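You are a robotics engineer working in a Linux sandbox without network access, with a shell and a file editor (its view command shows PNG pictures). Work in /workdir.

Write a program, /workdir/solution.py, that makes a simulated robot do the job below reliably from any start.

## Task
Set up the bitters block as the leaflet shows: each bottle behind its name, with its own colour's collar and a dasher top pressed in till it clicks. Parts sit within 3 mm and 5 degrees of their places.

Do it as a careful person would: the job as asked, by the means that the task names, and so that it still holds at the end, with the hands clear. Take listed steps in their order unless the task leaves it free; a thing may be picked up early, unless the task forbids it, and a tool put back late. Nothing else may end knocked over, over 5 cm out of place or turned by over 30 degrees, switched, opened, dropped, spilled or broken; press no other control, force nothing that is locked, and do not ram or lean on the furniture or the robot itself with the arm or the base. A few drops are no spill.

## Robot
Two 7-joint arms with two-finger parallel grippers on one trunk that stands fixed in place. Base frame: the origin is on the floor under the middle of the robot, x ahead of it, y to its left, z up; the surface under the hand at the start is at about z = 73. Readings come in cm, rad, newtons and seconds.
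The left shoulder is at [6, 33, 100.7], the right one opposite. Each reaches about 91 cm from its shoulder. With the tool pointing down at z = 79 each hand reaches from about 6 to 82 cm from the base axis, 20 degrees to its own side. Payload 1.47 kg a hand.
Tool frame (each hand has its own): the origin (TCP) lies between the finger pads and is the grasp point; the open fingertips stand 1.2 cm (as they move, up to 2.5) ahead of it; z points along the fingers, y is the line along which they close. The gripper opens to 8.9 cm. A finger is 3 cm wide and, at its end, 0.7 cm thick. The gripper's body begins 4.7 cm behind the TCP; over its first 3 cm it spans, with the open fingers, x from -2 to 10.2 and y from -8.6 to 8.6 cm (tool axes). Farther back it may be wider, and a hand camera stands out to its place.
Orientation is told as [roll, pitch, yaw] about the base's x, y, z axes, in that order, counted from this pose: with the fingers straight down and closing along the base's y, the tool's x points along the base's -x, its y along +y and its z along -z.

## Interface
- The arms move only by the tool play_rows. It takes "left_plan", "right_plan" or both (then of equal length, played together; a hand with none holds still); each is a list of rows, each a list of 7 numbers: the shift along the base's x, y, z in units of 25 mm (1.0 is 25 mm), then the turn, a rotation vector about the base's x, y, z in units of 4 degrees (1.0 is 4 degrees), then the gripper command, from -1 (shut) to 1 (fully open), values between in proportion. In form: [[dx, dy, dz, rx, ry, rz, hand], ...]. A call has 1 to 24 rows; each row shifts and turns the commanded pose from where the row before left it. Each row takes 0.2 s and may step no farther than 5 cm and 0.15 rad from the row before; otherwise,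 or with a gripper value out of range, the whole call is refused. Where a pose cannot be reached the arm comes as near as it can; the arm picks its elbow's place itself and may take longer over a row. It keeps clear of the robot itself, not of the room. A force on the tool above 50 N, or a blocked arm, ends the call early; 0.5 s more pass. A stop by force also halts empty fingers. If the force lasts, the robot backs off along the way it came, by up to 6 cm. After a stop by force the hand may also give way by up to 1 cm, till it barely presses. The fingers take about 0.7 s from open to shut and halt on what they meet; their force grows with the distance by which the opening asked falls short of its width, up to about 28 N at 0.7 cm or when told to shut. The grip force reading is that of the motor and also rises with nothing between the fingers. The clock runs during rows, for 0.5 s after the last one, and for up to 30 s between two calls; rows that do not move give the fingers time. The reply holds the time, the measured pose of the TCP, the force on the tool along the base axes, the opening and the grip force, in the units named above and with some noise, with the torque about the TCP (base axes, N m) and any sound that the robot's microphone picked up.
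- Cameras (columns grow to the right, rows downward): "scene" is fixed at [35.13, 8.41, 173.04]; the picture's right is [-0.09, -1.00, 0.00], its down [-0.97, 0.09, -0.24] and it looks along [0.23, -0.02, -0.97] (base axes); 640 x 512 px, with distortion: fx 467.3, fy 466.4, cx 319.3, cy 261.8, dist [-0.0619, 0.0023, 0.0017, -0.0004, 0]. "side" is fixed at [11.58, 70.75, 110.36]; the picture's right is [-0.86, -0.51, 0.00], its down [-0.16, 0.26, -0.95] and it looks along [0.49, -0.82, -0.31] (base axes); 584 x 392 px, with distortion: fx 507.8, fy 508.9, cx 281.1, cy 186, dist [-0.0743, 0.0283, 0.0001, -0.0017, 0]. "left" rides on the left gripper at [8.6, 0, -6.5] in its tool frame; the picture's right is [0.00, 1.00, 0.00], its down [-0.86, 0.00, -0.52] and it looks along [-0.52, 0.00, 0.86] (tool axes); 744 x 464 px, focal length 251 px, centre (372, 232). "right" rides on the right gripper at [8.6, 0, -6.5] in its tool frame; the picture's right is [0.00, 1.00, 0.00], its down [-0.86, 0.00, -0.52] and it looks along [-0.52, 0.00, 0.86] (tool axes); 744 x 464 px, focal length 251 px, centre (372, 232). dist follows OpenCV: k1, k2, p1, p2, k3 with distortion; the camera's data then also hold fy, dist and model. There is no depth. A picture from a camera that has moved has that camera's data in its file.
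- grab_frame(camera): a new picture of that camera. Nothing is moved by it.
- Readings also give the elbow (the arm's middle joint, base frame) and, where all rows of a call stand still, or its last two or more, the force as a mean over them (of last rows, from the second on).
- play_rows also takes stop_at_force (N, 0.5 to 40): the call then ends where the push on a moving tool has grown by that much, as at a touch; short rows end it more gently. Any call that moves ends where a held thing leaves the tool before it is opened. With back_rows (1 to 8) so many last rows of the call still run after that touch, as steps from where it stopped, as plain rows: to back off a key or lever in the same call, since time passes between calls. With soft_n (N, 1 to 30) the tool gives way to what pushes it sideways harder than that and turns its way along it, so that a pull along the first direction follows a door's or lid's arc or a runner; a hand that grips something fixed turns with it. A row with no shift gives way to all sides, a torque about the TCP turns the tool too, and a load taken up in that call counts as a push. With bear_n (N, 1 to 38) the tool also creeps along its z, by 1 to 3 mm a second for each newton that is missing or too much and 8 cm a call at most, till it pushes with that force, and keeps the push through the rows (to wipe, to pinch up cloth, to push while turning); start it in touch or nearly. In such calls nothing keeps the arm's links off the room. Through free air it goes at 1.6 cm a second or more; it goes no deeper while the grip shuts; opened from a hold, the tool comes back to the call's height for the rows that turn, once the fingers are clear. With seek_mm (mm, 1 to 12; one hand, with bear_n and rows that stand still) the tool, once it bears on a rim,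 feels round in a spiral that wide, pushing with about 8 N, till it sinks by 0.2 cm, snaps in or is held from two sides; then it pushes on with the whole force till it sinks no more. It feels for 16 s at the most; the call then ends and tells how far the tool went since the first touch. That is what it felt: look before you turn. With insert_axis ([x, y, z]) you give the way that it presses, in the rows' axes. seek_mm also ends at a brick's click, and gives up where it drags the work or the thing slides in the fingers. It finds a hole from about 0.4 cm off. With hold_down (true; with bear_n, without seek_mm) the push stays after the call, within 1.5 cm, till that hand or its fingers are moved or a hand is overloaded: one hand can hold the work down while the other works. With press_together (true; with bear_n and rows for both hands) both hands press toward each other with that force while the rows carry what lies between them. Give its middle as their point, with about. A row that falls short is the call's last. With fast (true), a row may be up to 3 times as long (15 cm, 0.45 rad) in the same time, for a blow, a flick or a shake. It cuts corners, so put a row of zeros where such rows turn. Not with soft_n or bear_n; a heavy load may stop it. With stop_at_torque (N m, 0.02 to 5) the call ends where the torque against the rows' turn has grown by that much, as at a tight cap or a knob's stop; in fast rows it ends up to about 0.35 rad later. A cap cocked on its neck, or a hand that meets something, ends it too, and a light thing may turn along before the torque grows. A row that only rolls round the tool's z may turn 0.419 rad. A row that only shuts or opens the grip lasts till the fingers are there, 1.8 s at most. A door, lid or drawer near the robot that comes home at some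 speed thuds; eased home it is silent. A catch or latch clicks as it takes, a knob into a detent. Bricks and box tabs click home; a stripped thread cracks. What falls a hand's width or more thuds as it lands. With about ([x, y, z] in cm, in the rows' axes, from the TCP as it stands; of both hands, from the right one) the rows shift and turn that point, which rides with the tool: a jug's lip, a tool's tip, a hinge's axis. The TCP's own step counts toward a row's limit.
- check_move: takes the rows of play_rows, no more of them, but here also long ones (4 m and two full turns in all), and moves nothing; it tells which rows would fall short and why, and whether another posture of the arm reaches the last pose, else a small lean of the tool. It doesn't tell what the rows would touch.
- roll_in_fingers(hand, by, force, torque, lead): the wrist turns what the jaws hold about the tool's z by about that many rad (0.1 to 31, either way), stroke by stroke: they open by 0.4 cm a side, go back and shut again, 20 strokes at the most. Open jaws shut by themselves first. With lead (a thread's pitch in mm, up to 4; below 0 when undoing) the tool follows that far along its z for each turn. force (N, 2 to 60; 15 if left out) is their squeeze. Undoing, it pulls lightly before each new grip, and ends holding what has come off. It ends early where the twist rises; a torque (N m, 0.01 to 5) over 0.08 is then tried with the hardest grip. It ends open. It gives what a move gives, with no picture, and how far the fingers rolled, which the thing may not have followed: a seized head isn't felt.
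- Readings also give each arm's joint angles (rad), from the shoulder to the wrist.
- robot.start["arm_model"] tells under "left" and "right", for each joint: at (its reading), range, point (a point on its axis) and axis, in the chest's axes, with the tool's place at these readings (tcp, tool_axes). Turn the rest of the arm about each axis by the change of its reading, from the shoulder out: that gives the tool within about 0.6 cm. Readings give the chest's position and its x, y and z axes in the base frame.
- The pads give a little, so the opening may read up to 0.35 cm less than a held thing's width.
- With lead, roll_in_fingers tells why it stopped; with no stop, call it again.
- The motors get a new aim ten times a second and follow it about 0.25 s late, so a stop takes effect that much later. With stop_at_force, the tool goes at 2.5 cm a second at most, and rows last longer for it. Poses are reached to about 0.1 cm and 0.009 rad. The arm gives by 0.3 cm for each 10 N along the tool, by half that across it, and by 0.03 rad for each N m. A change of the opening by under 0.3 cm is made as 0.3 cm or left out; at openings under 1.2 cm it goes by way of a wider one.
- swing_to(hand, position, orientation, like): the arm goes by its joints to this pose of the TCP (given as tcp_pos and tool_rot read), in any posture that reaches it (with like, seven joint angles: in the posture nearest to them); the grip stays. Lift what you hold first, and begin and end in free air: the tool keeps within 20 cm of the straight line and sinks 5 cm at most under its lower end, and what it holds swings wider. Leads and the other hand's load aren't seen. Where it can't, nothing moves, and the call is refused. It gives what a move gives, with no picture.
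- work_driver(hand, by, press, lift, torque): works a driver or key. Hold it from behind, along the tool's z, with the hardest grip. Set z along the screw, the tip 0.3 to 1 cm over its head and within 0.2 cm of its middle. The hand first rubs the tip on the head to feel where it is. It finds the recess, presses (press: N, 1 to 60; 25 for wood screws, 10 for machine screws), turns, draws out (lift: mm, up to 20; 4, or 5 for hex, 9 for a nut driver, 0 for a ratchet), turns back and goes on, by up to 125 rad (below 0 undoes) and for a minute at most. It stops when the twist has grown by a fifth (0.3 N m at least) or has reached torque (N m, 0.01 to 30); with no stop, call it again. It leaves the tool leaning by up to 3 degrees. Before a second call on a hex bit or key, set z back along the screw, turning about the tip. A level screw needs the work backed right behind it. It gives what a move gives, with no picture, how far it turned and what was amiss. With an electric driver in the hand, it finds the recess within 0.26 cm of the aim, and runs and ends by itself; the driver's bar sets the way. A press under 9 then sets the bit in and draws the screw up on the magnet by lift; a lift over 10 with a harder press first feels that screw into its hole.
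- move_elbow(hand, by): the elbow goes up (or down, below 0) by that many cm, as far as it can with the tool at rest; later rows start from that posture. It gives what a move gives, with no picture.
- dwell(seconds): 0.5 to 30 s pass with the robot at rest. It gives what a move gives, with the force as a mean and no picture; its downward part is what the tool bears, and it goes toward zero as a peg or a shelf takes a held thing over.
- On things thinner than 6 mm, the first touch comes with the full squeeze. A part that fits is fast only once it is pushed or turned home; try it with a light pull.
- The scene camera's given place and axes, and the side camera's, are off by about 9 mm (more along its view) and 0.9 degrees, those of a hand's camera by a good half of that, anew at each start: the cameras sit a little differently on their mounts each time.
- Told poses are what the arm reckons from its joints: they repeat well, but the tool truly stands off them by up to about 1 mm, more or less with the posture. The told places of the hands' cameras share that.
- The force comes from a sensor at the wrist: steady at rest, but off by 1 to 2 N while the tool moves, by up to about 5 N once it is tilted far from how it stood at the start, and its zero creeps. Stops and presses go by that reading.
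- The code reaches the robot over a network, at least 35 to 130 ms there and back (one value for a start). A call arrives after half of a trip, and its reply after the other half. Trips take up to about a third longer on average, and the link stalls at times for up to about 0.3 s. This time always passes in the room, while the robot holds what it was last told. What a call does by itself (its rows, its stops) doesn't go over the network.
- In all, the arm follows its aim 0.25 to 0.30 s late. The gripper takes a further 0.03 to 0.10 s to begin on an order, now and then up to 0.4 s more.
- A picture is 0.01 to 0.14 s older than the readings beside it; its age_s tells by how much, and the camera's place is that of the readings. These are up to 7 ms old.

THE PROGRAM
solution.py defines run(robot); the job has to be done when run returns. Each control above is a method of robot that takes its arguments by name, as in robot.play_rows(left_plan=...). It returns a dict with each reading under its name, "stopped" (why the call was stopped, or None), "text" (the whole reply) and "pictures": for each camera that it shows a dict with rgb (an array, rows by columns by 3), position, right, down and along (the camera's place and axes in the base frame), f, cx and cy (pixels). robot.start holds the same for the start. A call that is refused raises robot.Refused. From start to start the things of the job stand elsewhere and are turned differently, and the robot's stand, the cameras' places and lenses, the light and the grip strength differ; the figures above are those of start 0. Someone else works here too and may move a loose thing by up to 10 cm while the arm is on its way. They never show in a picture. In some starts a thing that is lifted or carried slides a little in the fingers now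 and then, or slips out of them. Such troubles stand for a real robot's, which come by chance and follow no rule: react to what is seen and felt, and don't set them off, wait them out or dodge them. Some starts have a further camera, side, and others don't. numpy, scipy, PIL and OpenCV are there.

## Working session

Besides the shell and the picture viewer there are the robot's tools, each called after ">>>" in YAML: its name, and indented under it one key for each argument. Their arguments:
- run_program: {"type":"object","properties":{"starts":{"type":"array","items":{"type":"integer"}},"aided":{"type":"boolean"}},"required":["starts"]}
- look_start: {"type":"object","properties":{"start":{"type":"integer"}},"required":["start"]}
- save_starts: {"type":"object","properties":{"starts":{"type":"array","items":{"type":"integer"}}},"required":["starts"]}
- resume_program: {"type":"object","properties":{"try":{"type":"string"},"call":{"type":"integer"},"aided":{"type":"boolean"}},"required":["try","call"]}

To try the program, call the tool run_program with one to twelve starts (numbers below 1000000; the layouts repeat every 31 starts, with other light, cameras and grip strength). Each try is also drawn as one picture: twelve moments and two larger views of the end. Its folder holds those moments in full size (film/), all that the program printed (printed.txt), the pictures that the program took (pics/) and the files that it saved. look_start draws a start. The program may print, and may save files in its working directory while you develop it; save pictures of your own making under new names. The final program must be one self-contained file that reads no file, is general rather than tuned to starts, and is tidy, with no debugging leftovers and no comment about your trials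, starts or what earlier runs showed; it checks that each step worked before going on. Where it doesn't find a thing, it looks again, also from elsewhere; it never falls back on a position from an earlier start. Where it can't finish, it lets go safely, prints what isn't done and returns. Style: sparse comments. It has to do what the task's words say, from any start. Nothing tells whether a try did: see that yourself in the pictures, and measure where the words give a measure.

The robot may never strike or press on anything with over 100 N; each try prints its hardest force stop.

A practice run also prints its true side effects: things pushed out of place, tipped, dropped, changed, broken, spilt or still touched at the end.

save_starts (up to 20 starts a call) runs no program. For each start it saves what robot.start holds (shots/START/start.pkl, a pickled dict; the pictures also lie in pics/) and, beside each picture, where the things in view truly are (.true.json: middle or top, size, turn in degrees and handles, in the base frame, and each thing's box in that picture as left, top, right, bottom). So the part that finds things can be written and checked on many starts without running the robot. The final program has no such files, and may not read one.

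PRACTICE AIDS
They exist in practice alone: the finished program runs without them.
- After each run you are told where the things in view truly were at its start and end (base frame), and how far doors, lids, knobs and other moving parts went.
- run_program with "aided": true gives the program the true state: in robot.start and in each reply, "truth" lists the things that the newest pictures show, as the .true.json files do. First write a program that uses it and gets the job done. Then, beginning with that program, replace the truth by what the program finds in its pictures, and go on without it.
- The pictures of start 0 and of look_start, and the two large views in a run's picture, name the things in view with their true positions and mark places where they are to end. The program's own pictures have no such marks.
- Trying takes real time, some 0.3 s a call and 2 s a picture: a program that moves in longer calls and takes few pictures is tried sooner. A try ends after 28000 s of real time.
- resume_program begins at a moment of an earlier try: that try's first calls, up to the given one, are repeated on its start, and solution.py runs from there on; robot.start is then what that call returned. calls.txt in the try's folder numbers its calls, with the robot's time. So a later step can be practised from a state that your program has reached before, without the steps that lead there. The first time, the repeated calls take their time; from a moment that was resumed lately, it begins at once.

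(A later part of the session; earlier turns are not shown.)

View /workdir/tmp/m0.png

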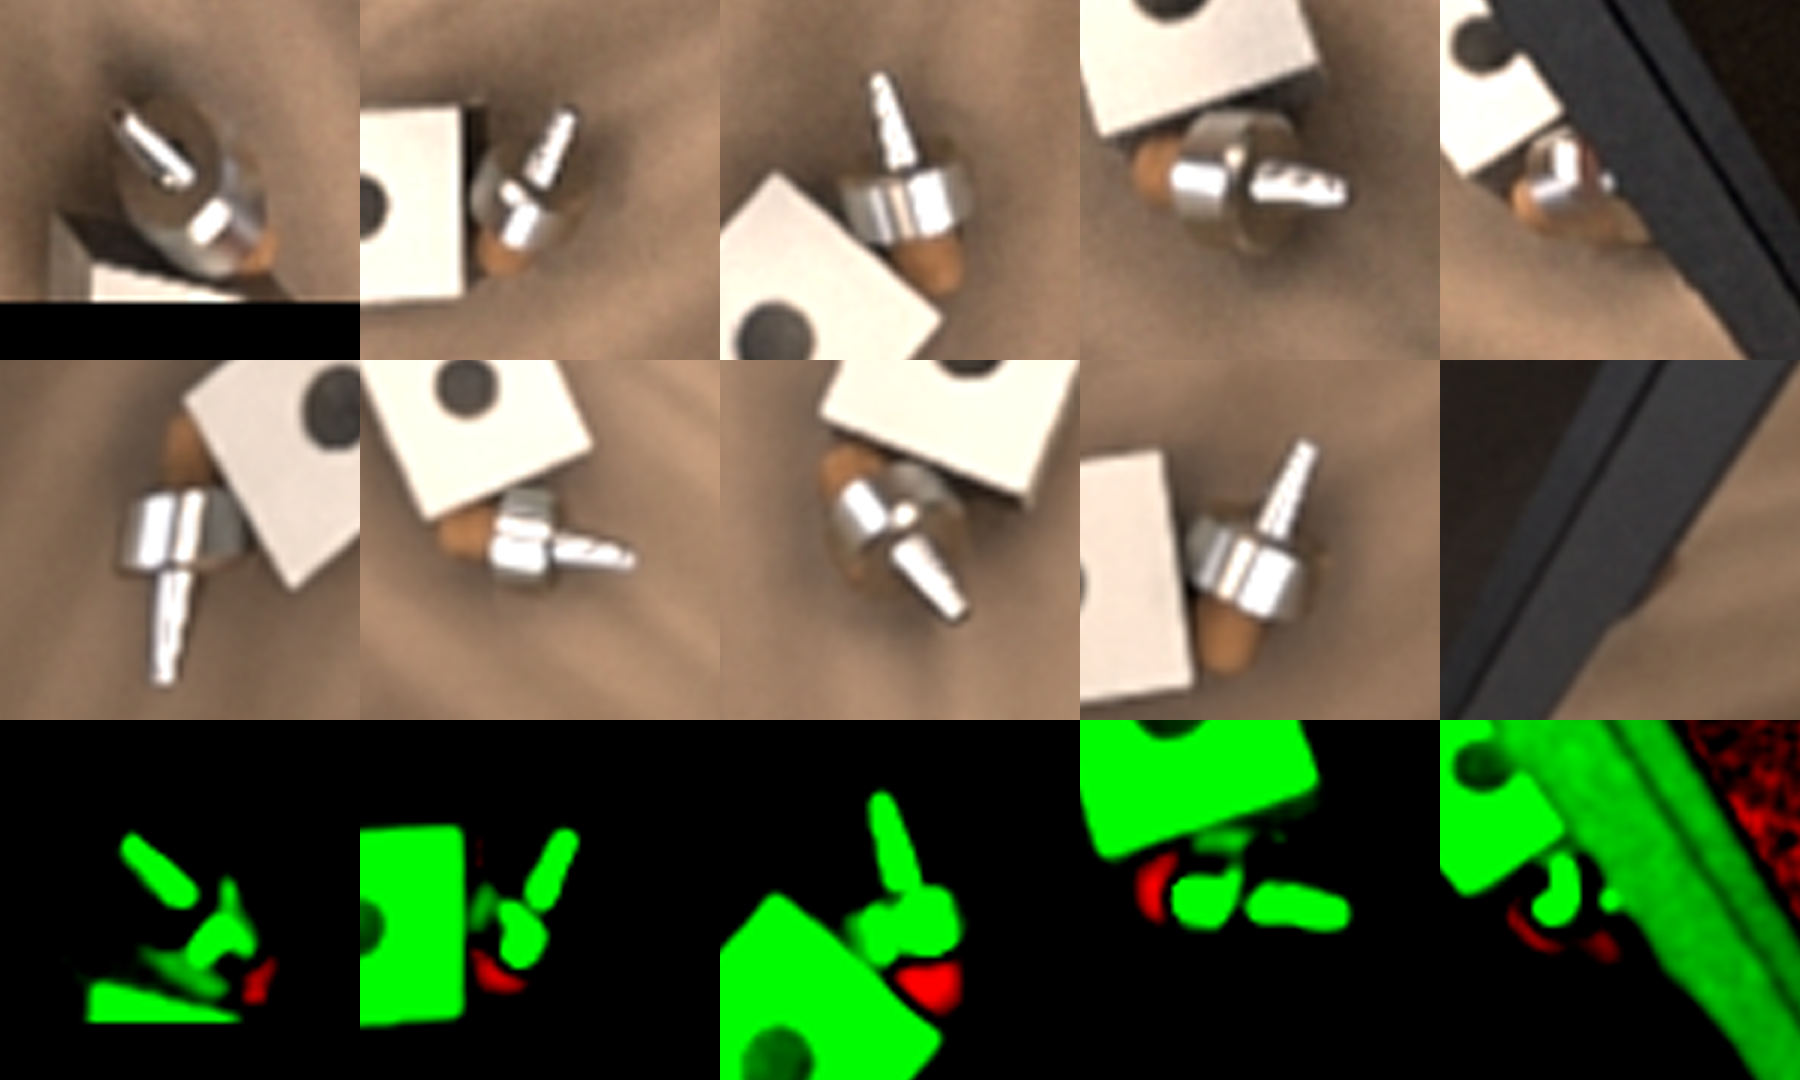

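```bash
cd /workdir && ls dev tmp runs && cat dev/build.sh && cat dev/p1_vision.py
```

```text
dev:
__pycache__
build.sh
kin.py
log.py
p1_vision.py
p2_motion.py
p3_job.py
probe.py
probe2.py
sol.py
vis0.py

runs:
003_start4
004_start0
005_start0
006_start0
007_start0
008_start0
009_start18
009_start2
009_start20
009_start23
009_start4
009_start9
010_start2
010_start4
011_start2
011_start23
011_start4
011_start9
012_start4

tmp:
a.py
b.py
cal.py
cal2.py
common.py
m0.png
m1.png
m2.png
m3.png
mont.py
mountL.pkl
mounts.pkl
o1.txt
o2.txt
planall.py
replay.py
v.png
v2.png
v3.png
#!/bin/bash
# build.sh [appendix files...]
cd /workdir; cat dev/p1_vision.py dev/p2_motion.py dev/p3_job.py > dev/sol.py; cat dev/sol.py "$@" > solution.py; python -c "import solution"
"""Set up the bitters block: bottles, then collars, then dasher tops. Lengths are in cm, angles in degrees."""
import copy
from contextlib import suppress
from typing import NamedTuple

import cv2
import numpy as np
from scipy.ndimage import gaussian_filter1d
from scipy.optimize import linear_sum_assignment
from scipy.spatial import cKDTree
from scipy.spatial.transform import Rotation

TABLE = 73.0
UP = np.array([0, 0, 1.0])
COLOURS = ('red', 'orange', 'green', 'blue')
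BENCH = (24, 92, -56, 56)

BLOCK_TOP, HOLE_FLOOR = 4.0, 1.4
HOLES = np.array([1.5, .5, -.5, -1.5]) * 7.4
RACK_TOP, RACK_FLOOR = 2.0, 0.6
SOCKETS = np.array([1.5, .5, -.5, -1.5]) * 4.8
LEDGE, MOUTH, CORK, CAP = 8.6, 11.4, 1.4, 2.55
BOTTLE = [(2.05, 0), (2.25, .25), (2.25, 3.3), (2.25, 5.9), (2.15, 6.45), (1.35, 8.35), (1.33, LEDGE), (1.02, LEDGE),
          (1.02, 11.33)]
TOP = [(.56, 0), (.68, .35), (.68, CORK), (1.25, CORK), (1.25, 2.4), (1.1, CAP), (.42, CAP), (.22, 4.2)]

WOOD = np.array([.41, .328, .262], np.float32)
# Chroma seen from the wood's: direction, onset, half width, fall-off beside it, full strength.
HUES = {'red': (-29, .04, .012, 3.2, .12), 'orange': (-12, .05, .018, 3.5, .09), 'green': (131, .04, .025, 2., .1),
        'blue': (199, .11, .03, 2.5, .07), 'cork': (-7, .02, .015, 2., .035)}


class Trouble(Exception):
    """A step did not go as it should."""


# ---------------------------------------------------------------- shapes

def rot(vector):
    return Rotation.from_rotvec(vector).as_matrix()


def turned(yaw, tilt=0):
    return Rotation.from_euler('yz', [tilt, yaw], degrees=True).as_matrix()


def ahead(heading):
    return np.array([np.cos(np.radians(heading)), np.sin(np.radians(heading)), 0])


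def circle(r, z, x=0, y=0, n=40):
    a = np.arange(n) * 2 * np.pi / n
    return np.c_[x + r * np.cos(a), y + r * np.sin(a), np.full(n, z)]


def rect(x0, x1, y0, y1, z, n=10):
    c = np.array([[x0, y0, z], [x1, y0, z], [x1, y1, z], [x0, y1, z], [x0, y0, z]], float)
    return np.vstack([np.linspace(a, b, n, endpoint=False) for a, b in zip(c, c[1:])])


def lathe(profile):
    return np.array([circle(r, z) for r, z in profile])


def finger_tip(opening):
    """How far the fingertips stand ahead of the TCP."""
    return np.sqrt(30.25 - (opening / 2 - .9) ** 2) - 3.0


class Part:
    """A stack of convex rings whose outline shows in a picture, and what sets it off there."""

    def __init__(self, rings, look, bore=None, keep=None):
        self.rings, self.look, self.bore, self.keep = np.array(rings), look, bore, keep
        steps = [np.linspace(a, b, 8) for a, b in zip(self.rings, self.rings[1:])] or [self.rings]
        self.skin = np.vstack(steps + ([] if bore is None else [bore])).reshape(-1, 3)


class Thing:
    """solids: (half x, half y, radius, bottom, top). probes: (points, look, weight)."""
    parts, solids, probes = (), (), ()

    def __init__(self, colour=None):
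        self.colour, self.pos, self.R = colour, np.zeros(3), np.eye(3)
        self.found, self.base = False, None

    def __str__(self):
        return ' '.join(filter(None, (self.colour, type(self).__name__.lower())))

    def world(self, points):
        return np.asarray(points, float) @ self.R.T + self.pos

    def at(self, pos, R):
        other = copy.copy(self)
        other.pos, other.R = np.array(pos, float), R
        return other

    @property
    def tilt(self):
        return np.degrees(np.arccos(np.clip(self.R[2, 2], -1, 1)))

    def distance(self, points):
        p = (points - self.pos) @ self.R
        out = []
        for hx, hy, r, z0, z1 in self.solids:
            side = np.linalg.norm(np.maximum(np.abs(p[..., :2]) - (hx, hy), 0), axis=-1) - r
            end = np.maximum(z0 - p[..., 2], p[..., 2] - z1)
            out.append(np.hypot(np.maximum(side, 0), np.maximum(end, 0)) + np.minimum(np.maximum(side, end), 0))
        return np.min(out, 0)

    def heights(self):
        z = self.world(np.vstack([p.skin for p in self.parts]))[:, 2]
        return z.min(), z.max()


class Block(Thing):
    solids = [(4.2, 15.5, 0, 0, BLOCK_TOP)]
    probes = [(np.array([(-3.3, y + d, BLOCK_TOP) for y in HOLES for d in (-1.3, 0, 1.3)]), 'colour', 1),
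              (np.array([(-3.3, y, BLOCK_TOP) for y in np.arange(-2, 3) * 7.4]), 'colour', -1)]

    def __init__(self):
        super().__init__()
        self.name_holes(['colour'] * 4)

    def name_holes(self, colours):
        self.holes = dict(zip(colours, HOLES))
        self.parts = [Part([rect(-3.9, -2.72, y - 2, y + 2, BLOCK_TOP)], c) for c, y in zip(colours, HOLES)]
        self.parts += [Part([circle(2.42, BLOCK_TOP, 0, y)], 'dark') for y in HOLES]


class Rack(Thing):
    solids = [(2, 9.5, 0, 0, RACK_TOP)]
    parts = [Part([rect(-2, 2, -9.5, 9.5, RACK_TOP, 30)], 'light')]
    probes = [(np.array([(x, y, RACK_TOP) for y in (0, 4.8, -4.8, 9, -9) for x in (0, -1.4, 1.4)]), 'white', 1),
              (rect(-3.4, 3.4, -10.8, 10.8, RACK_TOP, 4), 'white', -1)]


class Hold(NamedTuple):
    """A way to grip a thing: its width there, the opening to come with, and how far up its axis the fingers end."""
    width: float
    opening: float
    lowest: float


class Bottle(Thing):
    solids = [(0, 0, 2.25, 0, 7), (0, 0, 1.7, 7, LEDGE), (0, 0, 1.03, LEDGE, MOUTH)]
    holds, middle = [Hold(2.04, 4.2, 9)], 10.2
    lying = [(90, 2.25)]
    upper = [Part(lathe(BOTTLE[2:]), 'any', keep=lambda p: p[:, 2] > 3.6), Part([circle(.75, MOUTH)], 'dark'),
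             Part([circle(*BOTTLE[-1])], 'any')]

    def __init__(self, colour):
        super().__init__(colour)
        self.whole = [Part(lathe(BOTTLE), colour)]
        body = [circle(r, z, n=6) for r, z in ((0, 6.5), (1.6, 1.5), (1.7, 5.6), (.8, 8), (.5, 9.5), (.5, 10.8))]
        self.probes = [(np.vstack(body), colour, 1), (np.vstack([circle(3.4, z, n=8) for z in (1, 5.5, 10)]), colour, -.6)]

    @property
    def parts(self):
        return self.upper if self.base else self.whole


class Collar(Thing):
    solids = [(0, 0, 1.56, 0, 1.3)]
    holds, middle = [Hold(3.08, 4.5, .2)], .65
    lying = [(90, 1.55)]
    upper = [Part([circle(1.53, 1.3)], 'any'), Part([circle(1.14, 1.3)], 'any')]

    def __init__(self, colour):
        super().__init__(colour)
        self.whole = [Part(lathe([(1.55, 0), (1.55, 1.3)]), colour, lathe([(1.14, 0), (1.14, 1.3)]))]
        self.probes = [(circle(1.35, .9, n=12), colour, 1), (circle(2.3, .65, n=12), colour, -.8),
                       (circle(.2, .65, n=3), colour, -.3)]

    @property
    def parts(self):
        return self.upper if self.base else self.whole


class Top(Thing):
    solids = [(0, 0, .68, 0, CORK), (0, 0, 1.25, CORK, CAP), (0, 0, .4, CAP, 4.2)]
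    holds, middle = [Hold(2.48, 3.7, CORK + .12), Hold(.7, 2, CAP + .25)], 1.9
    lying = [(67, .51), (90, 1.25), (122, 2.41)]
    crown = [Part(lathe(TOP[3:6]), 'any'), Part([circle(1.1, CAP)], 'any'), Part(lathe(TOP[6:]), 'any')]
    whole = [Part(lathe(TOP[3:6]), 'any'), Part(lathe(TOP[:3]), 'cork', keep=lambda p: p[:, 2] < 1.1),
             Part(lathe(TOP[6:]), 'steel', keep=lambda p: p[:, 2] > 2.8)]
    probes = [(np.vstack([circle(.25, z, n=3) for z in (.3, .7)]), 'cork', 1),
              (np.array([(0, 0, z) for z in (1.8, 2.2, 3, 3.3, 3.6, 3.9)]), 'steel', 1),
              (np.vstack([circle(2, z, n=6) for z in (-.3, 2, 4.4)]), 'cork', -.7),
              (np.vstack([circle(2.2, z, n=6) for z in (2, 4.4)]), 'steel', -.7)]

    @property
    def parts(self):
        return self.whole if self.tilt > 45 else self.crown


class Fingers(Thing):
    def __init__(self, view):
        super().__init__()
        tip, y = finger_tip(view.opening), view.opening / 2
        self.pos, self.R = view.tool_pos + view.tool_R @ (.07, .03, -.15), view.tool_R

        def straight_edges(p):
            return (p[:, 2] > tip - 1.9) & ((p[:, 2] < tip - .35) | (np.abs(p[:, 0]) < 1.1))
        self.parts = [Part([rect(-1.5, 1.5, s * y, s * (y + .66), z) for z in (tip, tip - 2.3)], 'finger',
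                           keep=straight_edges) for s in (1, -1)]


# ---------------------------------------------------------------- pictures

def strength(rgb, look):
    """About 0 on the bench, 1 or more on what has that look."""
    total = rgb.sum(-1)
    if look == 'colour':
        return np.max([strength(rgb, c) for c in COLOURS], 0)
    if look == 'light':
        return total / 250
    if look == 'dark':
        return -total / 120
    if look == 'finger':
        return -rgb[..., 0] / 50
    if look == 'steel':
        return (rgb[..., 2] - .72 * rgb[..., 0]) / 14
    if look == 'white':
        return np.minimum((rgb[..., 2] - .68 * rgb[..., 0]) / 12, (rgb.min(-1) - 80) / 30)
    r, g = ((rgb[..., k] - WOOD[k] * total) / (total + 15) for k in (0, 1))
    angle, onset, half, fall, full = HUES[look]
    c, s = np.cos(np.radians(angle)), np.sin(np.radians(angle))
    return np.maximum(r * c + g * s - onset - fall * np.maximum(np.abs(g * c - r * s) - half, 0), -onset) / full


class View:
    """A picture of a hand's camera. mount is the camera's offset from its told place, shared by its views."""
    PLACE = np.array([8.62, 0, -6.53])
    AXES = turned(0, -31.15) @ turned(90)

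    def __init__(self, picture, mount, opening, gain=None):
        self.told_pos = np.array(picture['position'], float)
        self.told_R = np.c_[picture['right'], picture['down'], picture['along']]
        self.tool_R = self.told_R @ self.AXES.T
        self.tool_pos = self.told_pos - self.tool_R @ self.PLACE
        self.f, self.centre = picture['f'], np.array([picture['cx'], picture['cy']])
        self.mount, self.opening, self.shift, self.maps = mount, opening, np.zeros(3), {}
        self.img = picture['rgb'].astype(np.float32)
        self.size = np.array(self.img.shape[1::-1])
        self.place_camera()
        self.shade([])
        self.gain = self.white_balance() if gain is None else gain
        self.img *= self.gain

    def place_camera(self):
        self.pos = self.told_pos + self.told_R @ self.mount[:3] + self.shift
        self.R = self.told_R @ rot(self.mount[3:])

    def white_balance(self):
        wood = np.array([(x, y, TABLE) for x in range(34, 62) for y in range(-22, 26)], float)
        pixel, seen = self.pixels(wood)
        rgb = self.img[pixel][seen] + 1
        gain = WOOD / np.median(rgb / rgb.sum(1, keepdims=True), 0)
        return (gain * 300 / np.median((rgb * gain).sum(1))).astype(np.float32)

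    def project(self, points):
        p = (points - self.pos) @ self.R
        return p[..., :2] / np.maximum(p[..., 2:], .5) * self.f + self.centre, p[..., 2]

    def pixels(self, points, owner=None):
        """Where the points show, and whether nothing known hides them."""
        uv, depth = self.project(points)
        inside = ((uv > 4) & (uv < self.size - 5)).all(-1)
        uv = np.clip(np.round(uv), 0, self.size - 1).astype(int)
        pixel = uv[..., 1], uv[..., 0]
        return pixel, inside & ((self.depth[pixel] > depth - .5) | (self.owner[pixel] == self.numbers.get(owner, -1)))

    def shade(self, things):
        """Note what the fingers and the given things hide."""
        tip, y = finger_tip(self.opening), self.opening / 2
        self.numbers = {t: n + 2 for n, t in enumerate(things)} | {'fingers': 1}
        hulls = []
        for s in (1, -1):
            for box in ([rect(-1.55, 1.55, s * y, s * (y + .75), tip), rect(-1.6, 1.6, s * y, s * (y + 1.8), tip - 4)],
                        [rect(-2, 2, s * y, s * (y + 3.8), tip - 4.2), rect(-2, 2, s, s * 9, -6)]):
                hulls.append((0., 1, self.project(np.vstack(box) @ self.tool_R.T + self.tool_pos)[0]))
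        for thing in things:
            for hx, hy, r, z0, z1 in thing.solids:
                rings = [circle(r, z, n=16) if r else rect(-hx, hx, -hy, hy, z, 1) for z in (z0, z1)]
                uv, depth = self.project(thing.world(np.vstack(rings)))
                if depth.min() > 1:
                    hulls.append((depth.mean() if r else depth.max(), self.numbers[thing], uv))
        self.depth = np.full(self.img.shape[:2], 1e3, np.float32)
        self.owner = np.zeros(self.img.shape[:2], np.uint8)
        for depth, number, uv in sorted(hulls, key=lambda h: -h[0]):
            hull = cv2.convexHull(np.int32(np.round(uv)))
            for canvas, value in ((self.depth, float(depth)), (self.owner, number)):
                cv2.fillConvexPoly(canvas, hull, value)
                cv2.polylines(canvas, [hull], True, value, 3)

    def map(self, look):
        if look not in self.maps:
            self.maps[look] = np.clip(strength(cv2.GaussianBlur(self.img, (0, 0), .8), look), 0, 1).astype(np.float16)
        return self.maps[look]

    def sample(self, uv):
        uv = uv.astype(np.float32)
        return cv2.remap(self.img, uv[..., 0], uv[..., 1], cv2.INTER_LINEAR, borderMode=cv2.BORDER_REPLICATE)

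    def outline(self, thing, part, owner, fine=4):
        """The part's visible outline: pixels, outward normals and the points in space."""
        uv, depth = self.project(thing.world(part.rings))
        low, high = np.maximum(uv.min((0, 1)) - 2, -5), np.minimum(uv.max((0, 1)) + 2, self.size + 5)
        if depth.min() < 2 or (high - low).min() < 4:
            return None
        mask = np.zeros(np.int32((high - low) * fine)[::-1], np.uint8)

        def fill(points, value):
            corners = np.int32(np.round((points.reshape(-1, 2) - low) * fine * 16))
            cv2.fillConvexPoly(mask, cv2.convexHull(corners), value, shift=4)
        for k in range(max(len(uv) - 1, 1)):
            fill(uv[k:k + 2], 1)
        if part.bore is not None:
            ends = [cv2.convexHull(np.float32(p)) for p in self.project(thing.world(part.bore))[0]]
            area, through = cv2.intersectConvexConvex(*ends)
            if area > 20:
                fill(through, 0)
        found = [np.zeros((0, 4))]
        for c in cv2.findContours(mask, cv2.RETR_LIST, cv2.CHAIN_APPROX_NONE)[0]:
            c = gaussian_filter1d(c[:, 0].astype(float), 2, axis=0, mode='wrap')
            along = np.roll(c, -5, 0) - np.roll(c, 5, 0)
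            length = np.linalg.norm(along, axis=1)
            k = np.arange(0, len(c), max(6, len(c) // 120))
            k = k[length[k] > 9.3]
            found.append(np.c_[c[k] / fine + low, along[k, ::-1] * (-1, 1) / length[k, None]])
        uv, normal = np.hsplit(np.vstack(found), 2)
        skin, depth = self.project(thing.world(part.skin))
        near = cKDTree(skin).query(uv)[1]
        points = np.c_[(uv - self.centre) / self.f, np.ones(len(uv))] * depth[near, None] @ self.R.T + self.pos
        ok = self.pixels(points, owner)[1]
        if part.keep:
            ok &= part.keep(part.skin[near])
        return (uv[ok], normal[ok], points[ok]) if ok.sum() >= 3 else None

    def edges(self, uv, normal, look, reach):
        """How far out along each normal the edge lies, and how clear it is (0 to 1)."""
        t = np.arange(-reach - 3, reach + 3.01, .5)
        beside = normal[:, ::-1] * (1, -1)
        profile = sum(self.sample((uv + s * beside)[:, None] + t[:, None] * normal[:, None]) for s in (-.8, 0, .8)) / 3
        slope = gaussian_filter1d(profile, 1.4, axis=1, order=1, mode='nearest')
        if look == 'any':
            step = 9 * np.linalg.norm(slope, axis=2) / (profile.mean(2) + 30)
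        else:
            step = -6 * gaussian_filter1d(np.minimum(strength(profile, look), 4), 1.8, axis=1, order=1, mode='nearest')
        peaks = step[:, 6:-6] * (step[:, 6:-6] >= np.maximum(step[:, 5:-7], step[:, 7:-5]))
        best = np.argmax(peaks * np.exp(-.5 * (t[6:-6] / reach) ** 2), 1)
        row = np.arange(len(uv))
        window = best[:, None] + np.arange(3, 10)
        jump = profile[row, best + 9] - profile[row, best + 3]
        weight = np.maximum(np.einsum('nwc,nc->nw', slope[row[:, None], window], jump), 0) ** 2 + 1e-6
        return (weight * t[window]).sum(1) / weight.sum(1), np.clip((peaks[row, best] - .12) / .3, 0, 1)


def equations(view, thing, owner, reach):
    """Edge offsets, their clearness, and their derivatives by the thing's pose and by the camera's mount."""
    out = [np.zeros((0, 14))]
    for part in thing.parts:
        outline = view.outline(thing, part, owner)
        if outline:
            uv, normal, points = outline
            p = (points - view.pos) @ view.R
            g = np.c_[normal, -(normal * p[:, :2]).sum(1) / p[:, 2]] * (view.f / p[:, 2:])
            gw = g @ view.R.T
            offset, clear = view.edges(uv, normal, part.look, reach)
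            out.append(np.c_[offset, clear, gw, np.cross(points - thing.pos, gw), -g, -np.cross(p, g)])
    out = np.vstack(out)
    return out[:, 0], out[:, 1], out[:, 2:8], out[:, 8:]


def robust_step(J, offset, clear, sigma, so_far, reach):
    step = np.zeros(len(sigma))
    for scale in (reach, reach / 2, reach / 3, max(reach / 4, .5)):
        w = .5 * clear / (1 + ((offset - J @ step) / scale) ** 2)
        step = np.linalg.solve(J.T @ (J * w[:, None]) + np.diag(sigma ** -2), J.T @ (w * offset) - so_far / sigma ** 2)
    return step


ON_TABLE = (2, 2, 0, 0, 0, 0)
TURNING = (2, 2, 0, 0, 0, .3)


def fit(views, thing, sigma, owner=None, axes=np.eye(3), reaches=(6, 4, 2.5, 2)):
    """Lay the thing's outline on the edges in the views. sigma: its freedom along and about the axes (cm, rad).

    Returns the moved copy and the share of its outline that lies on an edge."""
    sigma = np.array(sigma, float)
    basis, sigma = np.kron(np.eye(2), axes)[:, sigma > 0], sigma[sigma > 0]
    total, owner = np.zeros(len(sigma)), owner or thing
    for reach in reaches:
        offset, clear, J = (np.concatenate(a) for a in zip(*(equations(v, thing, owner, reach)[:3] for v in views)))
        if len(offset) < 12:
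            return thing, 0.
        step = robust_step(J @ basis, offset, clear, sigma, total, reach)
        total += step
        move = basis @ step
        thing = thing.at(thing.pos + move[:3], rot(move[3:]) @ thing.R)
    return thing, float(np.mean(clear * (np.abs(offset - J @ move) < 1)))


def calibrate(views, things, reaches):
    """Find how the camera sits on its mount, from its own fingers and from things seen in several views."""
    first = 6 + 3 * len(views)
    sigma = np.r_[np.repeat([.6, .01], 3), np.full(first - 6, .04), np.tile([2, 2, .1, 1e-4, 1e-4, .2], len(things))]
    mount, total = views[0].mount, np.zeros(len(sigma))
    total[:6] = mount
    for reach in reaches:
        rows = []
        for j, view in enumerate(views):
            for i, thing in enumerate([*things, Fingers(view)]):
                offset, clear, by_pose, by_mount = equations(view, thing, thing if thing.solids else 'fingers', reach)
                J = np.zeros((len(offset), len(sigma)))
                J[:, :6] = by_mount
                if thing.solids:
                    J[:, 6 + 3 * j:9 + 3 * j] = -by_pose[:, :3]
                    J[:, first + 6 * i:first + 6 * i + 6] = by_pose
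                rows.append((J, offset, clear * (1 if thing.solids else .3)))
        step = robust_step(*(np.concatenate(a) for a in zip(*rows)), sigma, total, reach)
        total += step
        mount[:] = total[:6]
        for j, view in enumerate(views):
            view.shift = total[6 + 3 * j:9 + 3 * j].copy()
            view.place_camera()
        for thing, move in zip(things, step[first:].reshape(-1, 6)):
            thing.pos, thing.R = thing.pos + move[:3], rot(move[3:]) @ thing.R


def candidates(views, thing, attitudes, area, count=4, step=.4, owner=None):
    """Likely poses of the thing, from the colours at its probes. attitudes: (R, height of its origin)."""
    x, y = np.meshgrid(np.arange(area[0], area[1], step), np.arange(area[2], area[3], step))
    hits, owner = [], owner or thing
    for R, z in attitudes:
        pos = np.c_[x.ravel(), y.ravel(), np.full(x.size, z)]
        points, look, _ = thing.probes[0]
        likely = np.zeros(len(pos), bool)
        for view in views:
            pixel, seen = view.pixels(pos + R @ points[0], owner)
            likely |= seen & (view.map(look)[pixel] > .3)
        pos = pos[likely]
        shown, against = np.ones(len(pos)), np.zeros(len(pos))
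        for points, look, weight in thing.probes:
            total, number = np.zeros(len(pos)), np.zeros(len(pos))
            for view in views:
                pixel, seen = view.pixels(pos[:, None] + points @ R.T, owner)
                total += (view.map(look)[pixel] * seen).sum(1)
                number += seen.sum(1)
            if weight > 0:
                shown = np.minimum(shown, total / np.maximum(number, .8 * min(len(views), 2) * len(points)))
            else:
                against -= weight * total / np.maximum(number, .7 * len(points))
        score = shown - against
        hits += [(score[k], thing.at(pos[k], R)) for k in np.argsort(-score)[:60] if score[k] > .25]
    best = []
    for _, hit in sorted(hits, key=lambda h: -h[0]):
        if len(best) < count and all(np.linalg.norm(hit.pos - b.pos) > 1.2 for b in best):
            best.append(hit)
    return best
```

```bash
cd /workdir && cat dev/p2_motion.py
```

```text
# ---------------------------------------------------------------- arms

class Pose(NamedTuple):
    """The fingers point down and, by lean, toward heading. The camera is on the heading's side."""
    pos: np.ndarray
    heading: float
    lean: float

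    @property
    def R(self):
        return turned(self.heading, -self.lean) @ np.diag([1., -1, -1])

    def moved(self, by):
        return self._replace(pos=self.pos + by)

    def level(self, z):
        return self._replace(pos=np.r_[self.pos[:2], z])

    def toward(self, other, share):
        return Pose(*(a + (b - a) * share for a, b in zip(self, other)))

    def span(self, other, length, angle):
        """How many steps of that length and angle lie between the two."""
        turn = np.hypot(other.heading - self.heading, other.lean - self.lean)
        return max(np.linalg.norm(other.pos - self.pos) / length, turn / angle)


def unit(v):
    return v / (np.linalg.norm(v) + 1e-9)


def angle(a, b, axis):
    """From a to b about the axis, in rad."""
    return np.arctan2(np.cross(a, b) @ axis, a @ b)


def hand_spheres(opening):
    """Spheres (x, y, z, radius) that cover the hand; the first twelve are the fingers' ends."""
    tip, y = finger_tip(opening), opening / 2
    ends = [(x, s * (y + .35), tip - back, .5) for s in (1, -1) for x in (-1.15, 0, 1.15) for back in (.4, 1.5)]
    rest = [(x, s * (y + out), tip - back, r) for s in (1, -1) for x in (-.8, .8)
            for out, back, r in ((.7, 3, 1), (1.5, 4.5, 1.3), (2.4, 6, 1.7), (2.2, 8.5, 2))]
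    body = [(0, -2.5, -7, 2.8), (0, 2.5, -7, 2.8), (0, -1.5, -11, 4.4), (0, 1.5, -11, 4.4), (0, 0, -16, 5),
            (0, 0, -21, 5.5), (0, 0, -25, 6), (8.8, 0, -7, 3), (6, 0, -10, 2)]
    return np.array(ends + rest + body)


def grasp(thing, heading, angle):
    """The pose for a grip with that angle between the fingers and the thing's axis."""
    tilt = np.degrees(np.arctan2(thing.R[:, 2] @ ahead(heading), thing.R[2, 2]))
    across, _, axis = turned(heading, tilt).T
    behind = np.interp(angle, (0, 22, 35, 55, 90), (1.5, .45, .3, -.2, -1))
    corner = thing.pos + thing.lowest_grip * axis - behind * across
    pose = Pose(corner, heading, angle - tilt)
    pose = pose.moved(-pose.R @ (-1.5, 0, finger_tip(thing.width)))
    lowest = (pose.pos + [(x, 0, finger_tip(thing.width)) for x in (-1.5, 1.5)] @ pose.R.T)[:, 2].min()
    return pose.moved(UP * max(TABLE + .2 - lowest, 0))


class Hand:
    def __init__(self, job, name):
        self.job, self.robot, self.name = job, job.robot, name
        self.side = 1 if name == 'left' else -1
        self.shoulder = np.add(job.robot.start['arm_model'][name]['point'][0], job.robot.start['chest position'])
        self.heading, self.lean, self.opening = -180. * self.side, 0., 8.9
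        self.mount, self.gain = np.zeros(6), None
        self.home, self.parked = Pose(np.array([48, 42 * self.side, 102.]), 0, 12), False
        self.held = self.in_hand = None

    def reading(self, key):
        return self.job.readings[f'{self.name}_{key}']

    @property
    def pos(self):
        return np.array(self.reading('tcp_pos'))

    @property
    def R(self):
        return Rotation.from_euler('xyz', self.reading('tool_rot')).as_matrix() @ np.diag([-1., 1, -1])

    @property
    def pose(self):
        return Pose(self.pos, self.heading, self.lean)

    @property
    def force(self):
        return np.array(self.reading('contact_force'))

    def bearing(self, pos):
        return np.degrees(np.arctan2(*(pos - self.shoulder)[1::-1]))

    def posture(self, pose):
        """The arm with its elbow straight up: a cost that grows near its stretch, its stops and a straight wrist,
        its joint angles, and spheres that cover the forearm."""
        x, _, z = pose.R.T
        offset = unit(ahead(self.bearing(pose.pos)) - z * (z @ ahead(self.bearing(pose.pos))))
        for _ in range(8):
            wrist = pose.pos - 24.7 * z - 7.6 * offset
            reach, line = np.linalg.norm(wrist - self.shoulder), unit(wrist - self.shoulder)
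            above = unit(UP - line * line[2])
            rise = np.arccos(np.clip((reach ** 2 + 29.8 ** 2 - 35.1 ** 2) / (2 * reach * 29.8), -1, 1))
            upper = np.cos(rise) * line + np.sin(rise) * above
            elbow, hinge = self.shoulder + 29.8 * upper, np.cross(line, above)
            forearm = rot(-.222 * hinge) @ unit(wrist - elbow)
            offset = unit(offset + unit(forearm - z * (z @ forearm)))
        upper, wrist_hinge = rot(.176 * hinge) @ upper, unit(np.cross(z, forearm))
        bend, roll, twist = angle(z, forearm, wrist_hinge), angle(wrist_hinge, hinge, forearm), angle(x, offset, z)
        joints = [-self.side * np.radians(self.bearing(wrist)), angle(upper, UP, hinge), 0, angle(forearm, upper, hinge) % (2 * np.pi),
                  self.side * roll, bend, self.side * twist]
        if not 22 < reach < 64.4 or bend < .15 or abs(roll) > 2 or abs(twist) > 2.9:
            return np.inf, joints, None
        cost = (max(reach - 59, 0) / 3) ** 2 + (max(.55 - bend, 0) / .2) ** 2 + (max(abs(roll) - .9, 0) / .5) ** 2 \
            + (max(abs(twist) - 1.5, 0) / .8) ** 2
        return cost, joints, np.c_[np.linspace(wrist, elbow, 5), np.full(5, 6.5)]

    def rows(self, poses):
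        rows, pos, R = [], self.pos, self.R
        for pose in poses:
            turn = Rotation.from_matrix(pose.R @ R.T).as_rotvec(degrees=True)
            rows.append([*((pose.pos - pos) / 2.5), *(turn / 4), self.opening / 4.45 - 1])
            pos, R = pose.pos, pose.R
        return rows

    def reaches(self, way):
        legs = list(zip([self.pose, *way], way))
        steps = np.array([a.span(b, 10, 25) for a, b in legs])
        steps = 1 + (steps * min(1, (24 - len(legs)) / (steps.sum() + .01))).astype(int)
        poses = [a.toward(b, (k + 1) / n) for (a, b), n in zip(legs, steps) for k in range(n)]
        try:
            reply = self.robot.check_move(**{f'{self.name}_plan': np.array(self.rows(poses)).tolist()})
        except self.robot.Refused:
            return False
        return 'would fall short' not in reply['text']

    def play(self, rows, **options):
        for k in range(0, len(rows), 24):
            reply = self.robot.play_rows(**{f'{self.name}_plan': np.array(rows[k:k + 24]).tolist()}, **options)
            self.note(reply)
            if reply['stopped'] or 'out of reach' in reply['text']:
                break
        return reply

    def note(self, reply):
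        self.job.readings = reply
        x, y, _ = self.R.T
        self.heading += (np.degrees(np.arctan2(y[0], -y[1])) - self.heading + 180) % 360 - 180
        self.lean = np.degrees(np.arctan2(x[2], x @ ahead(self.heading)))
        if self.held:
            self.held.pos, self.held.R = self.pos + self.R @ self.in_hand.pos, self.R @ self.in_hand.R

    def move(self, *way):
        """Through free air, along straight legs that ease in and out."""
        poses = []
        for a, b in zip([self.pose, *way], way):
            n = int(a.span(b, 3.1, 5.3) + 1.8)
            poses += [a.toward(b, s * s * (3 - 2 * s)) for s in np.arange(1, n + 1) / n]
        for k in range(0, len(poses), 24):
            reply = self.play(self.rows(poses[k:k + 24]))
            if reply['stopped'] or 'out of reach' in reply['text']:
                raise Trouble(f'the {self.name} arm did not get where it should: {reply["stopped"] or "out of reach"}')

    def travel(self, goal):
        """Move to the goal, changing the lean on the way where that spares the wrist."""
        def strain(way):
            legs = zip([self.pose, *way], way)
            poses = [a.toward(b, s) for a, b in legs for s in np.linspace(0, 1, 12 // len(way))]
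            return sum(min(self.posture(p)[0], 50) for p in poses) + 4 * len(way)
        middle = self.pose.toward(goal, .5)
        self.move(*min([[goal]] + [[middle._replace(lean=middle.lean + d), goal] for d in (-20, -10, 10)], key=strain))
        self.mend_posture(goal)

    def mend_posture(self, pose):
        """Straight moves let the elbow wander, till the shoulder meets its stop."""
        cost, joints, _ = self.posture(pose)
        if cost < np.inf and np.abs(np.subtract(joints, self.reading('joint angles'))).max() > .45:
            turn = Rotation.from_matrix(pose.R @ np.diag([-1, 1, -1])).as_euler('xyz')
            with suppress(self.robot.Refused):
                self.note(self.robot.swing_to(hand=self.name, position=pose.pos.tolist(), orientation=turn.tolist(),
                                              like=[float(q) for q in joints]))

    def park(self):
        if not self.parked:
            self.travel(self.home)
            self.parked = True

    def shift(self, by, step=1., **options):
        """Shift the commanded pose; tells whether the move was stopped."""
        n = int(np.linalg.norm(by) / step) + 1
        return bool(self.play([[*(np.asarray(by) / n / 2.5), 0, 0, 0, self.opening / 4.45 - 1]] * n, **options)['stopped'])

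    def align(self, goal, point=np.zeros(3)):
        """Bring a point of the tool frame right over the goal."""
        for _ in range(3):
            error = (goal - self.pos - self.R @ point) * (1, 1, 0)
            if np.linalg.norm(error) < .06:
                return
            self.shift(.9 * error)

    def grip(self, opening):
        self.opening = opening
        self.shift(np.zeros(3))

    def take(self, thing):
        self.held, self.in_hand = thing, thing.at((thing.pos - self.pos) @ self.R, self.R.T @ thing.R)

    def holds(self):
        return self.held is not None and abs(self.reading('width') - self.held.width) < .4

    def carrying(self, pos, heading):
        """The pose in which the held thing stands upright at pos."""
        axis = self.in_hand.R[:, 2]
        pose = Pose(pos, heading, np.degrees(np.arctan2(axis[0], -axis[2])))
        return pose.moved(-pose.R @ self.in_hand.pos)

    def view(self, picture):
        view = View(picture, self.mount, self.reading('width'), self.gain)
        self.gain = view.gain
        return view

    def look(self):
        view = self.view(self.robot.grab_frame(camera=self.name)['pictures'][self.name])
        view.shade(self.job.known())
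        return view
```

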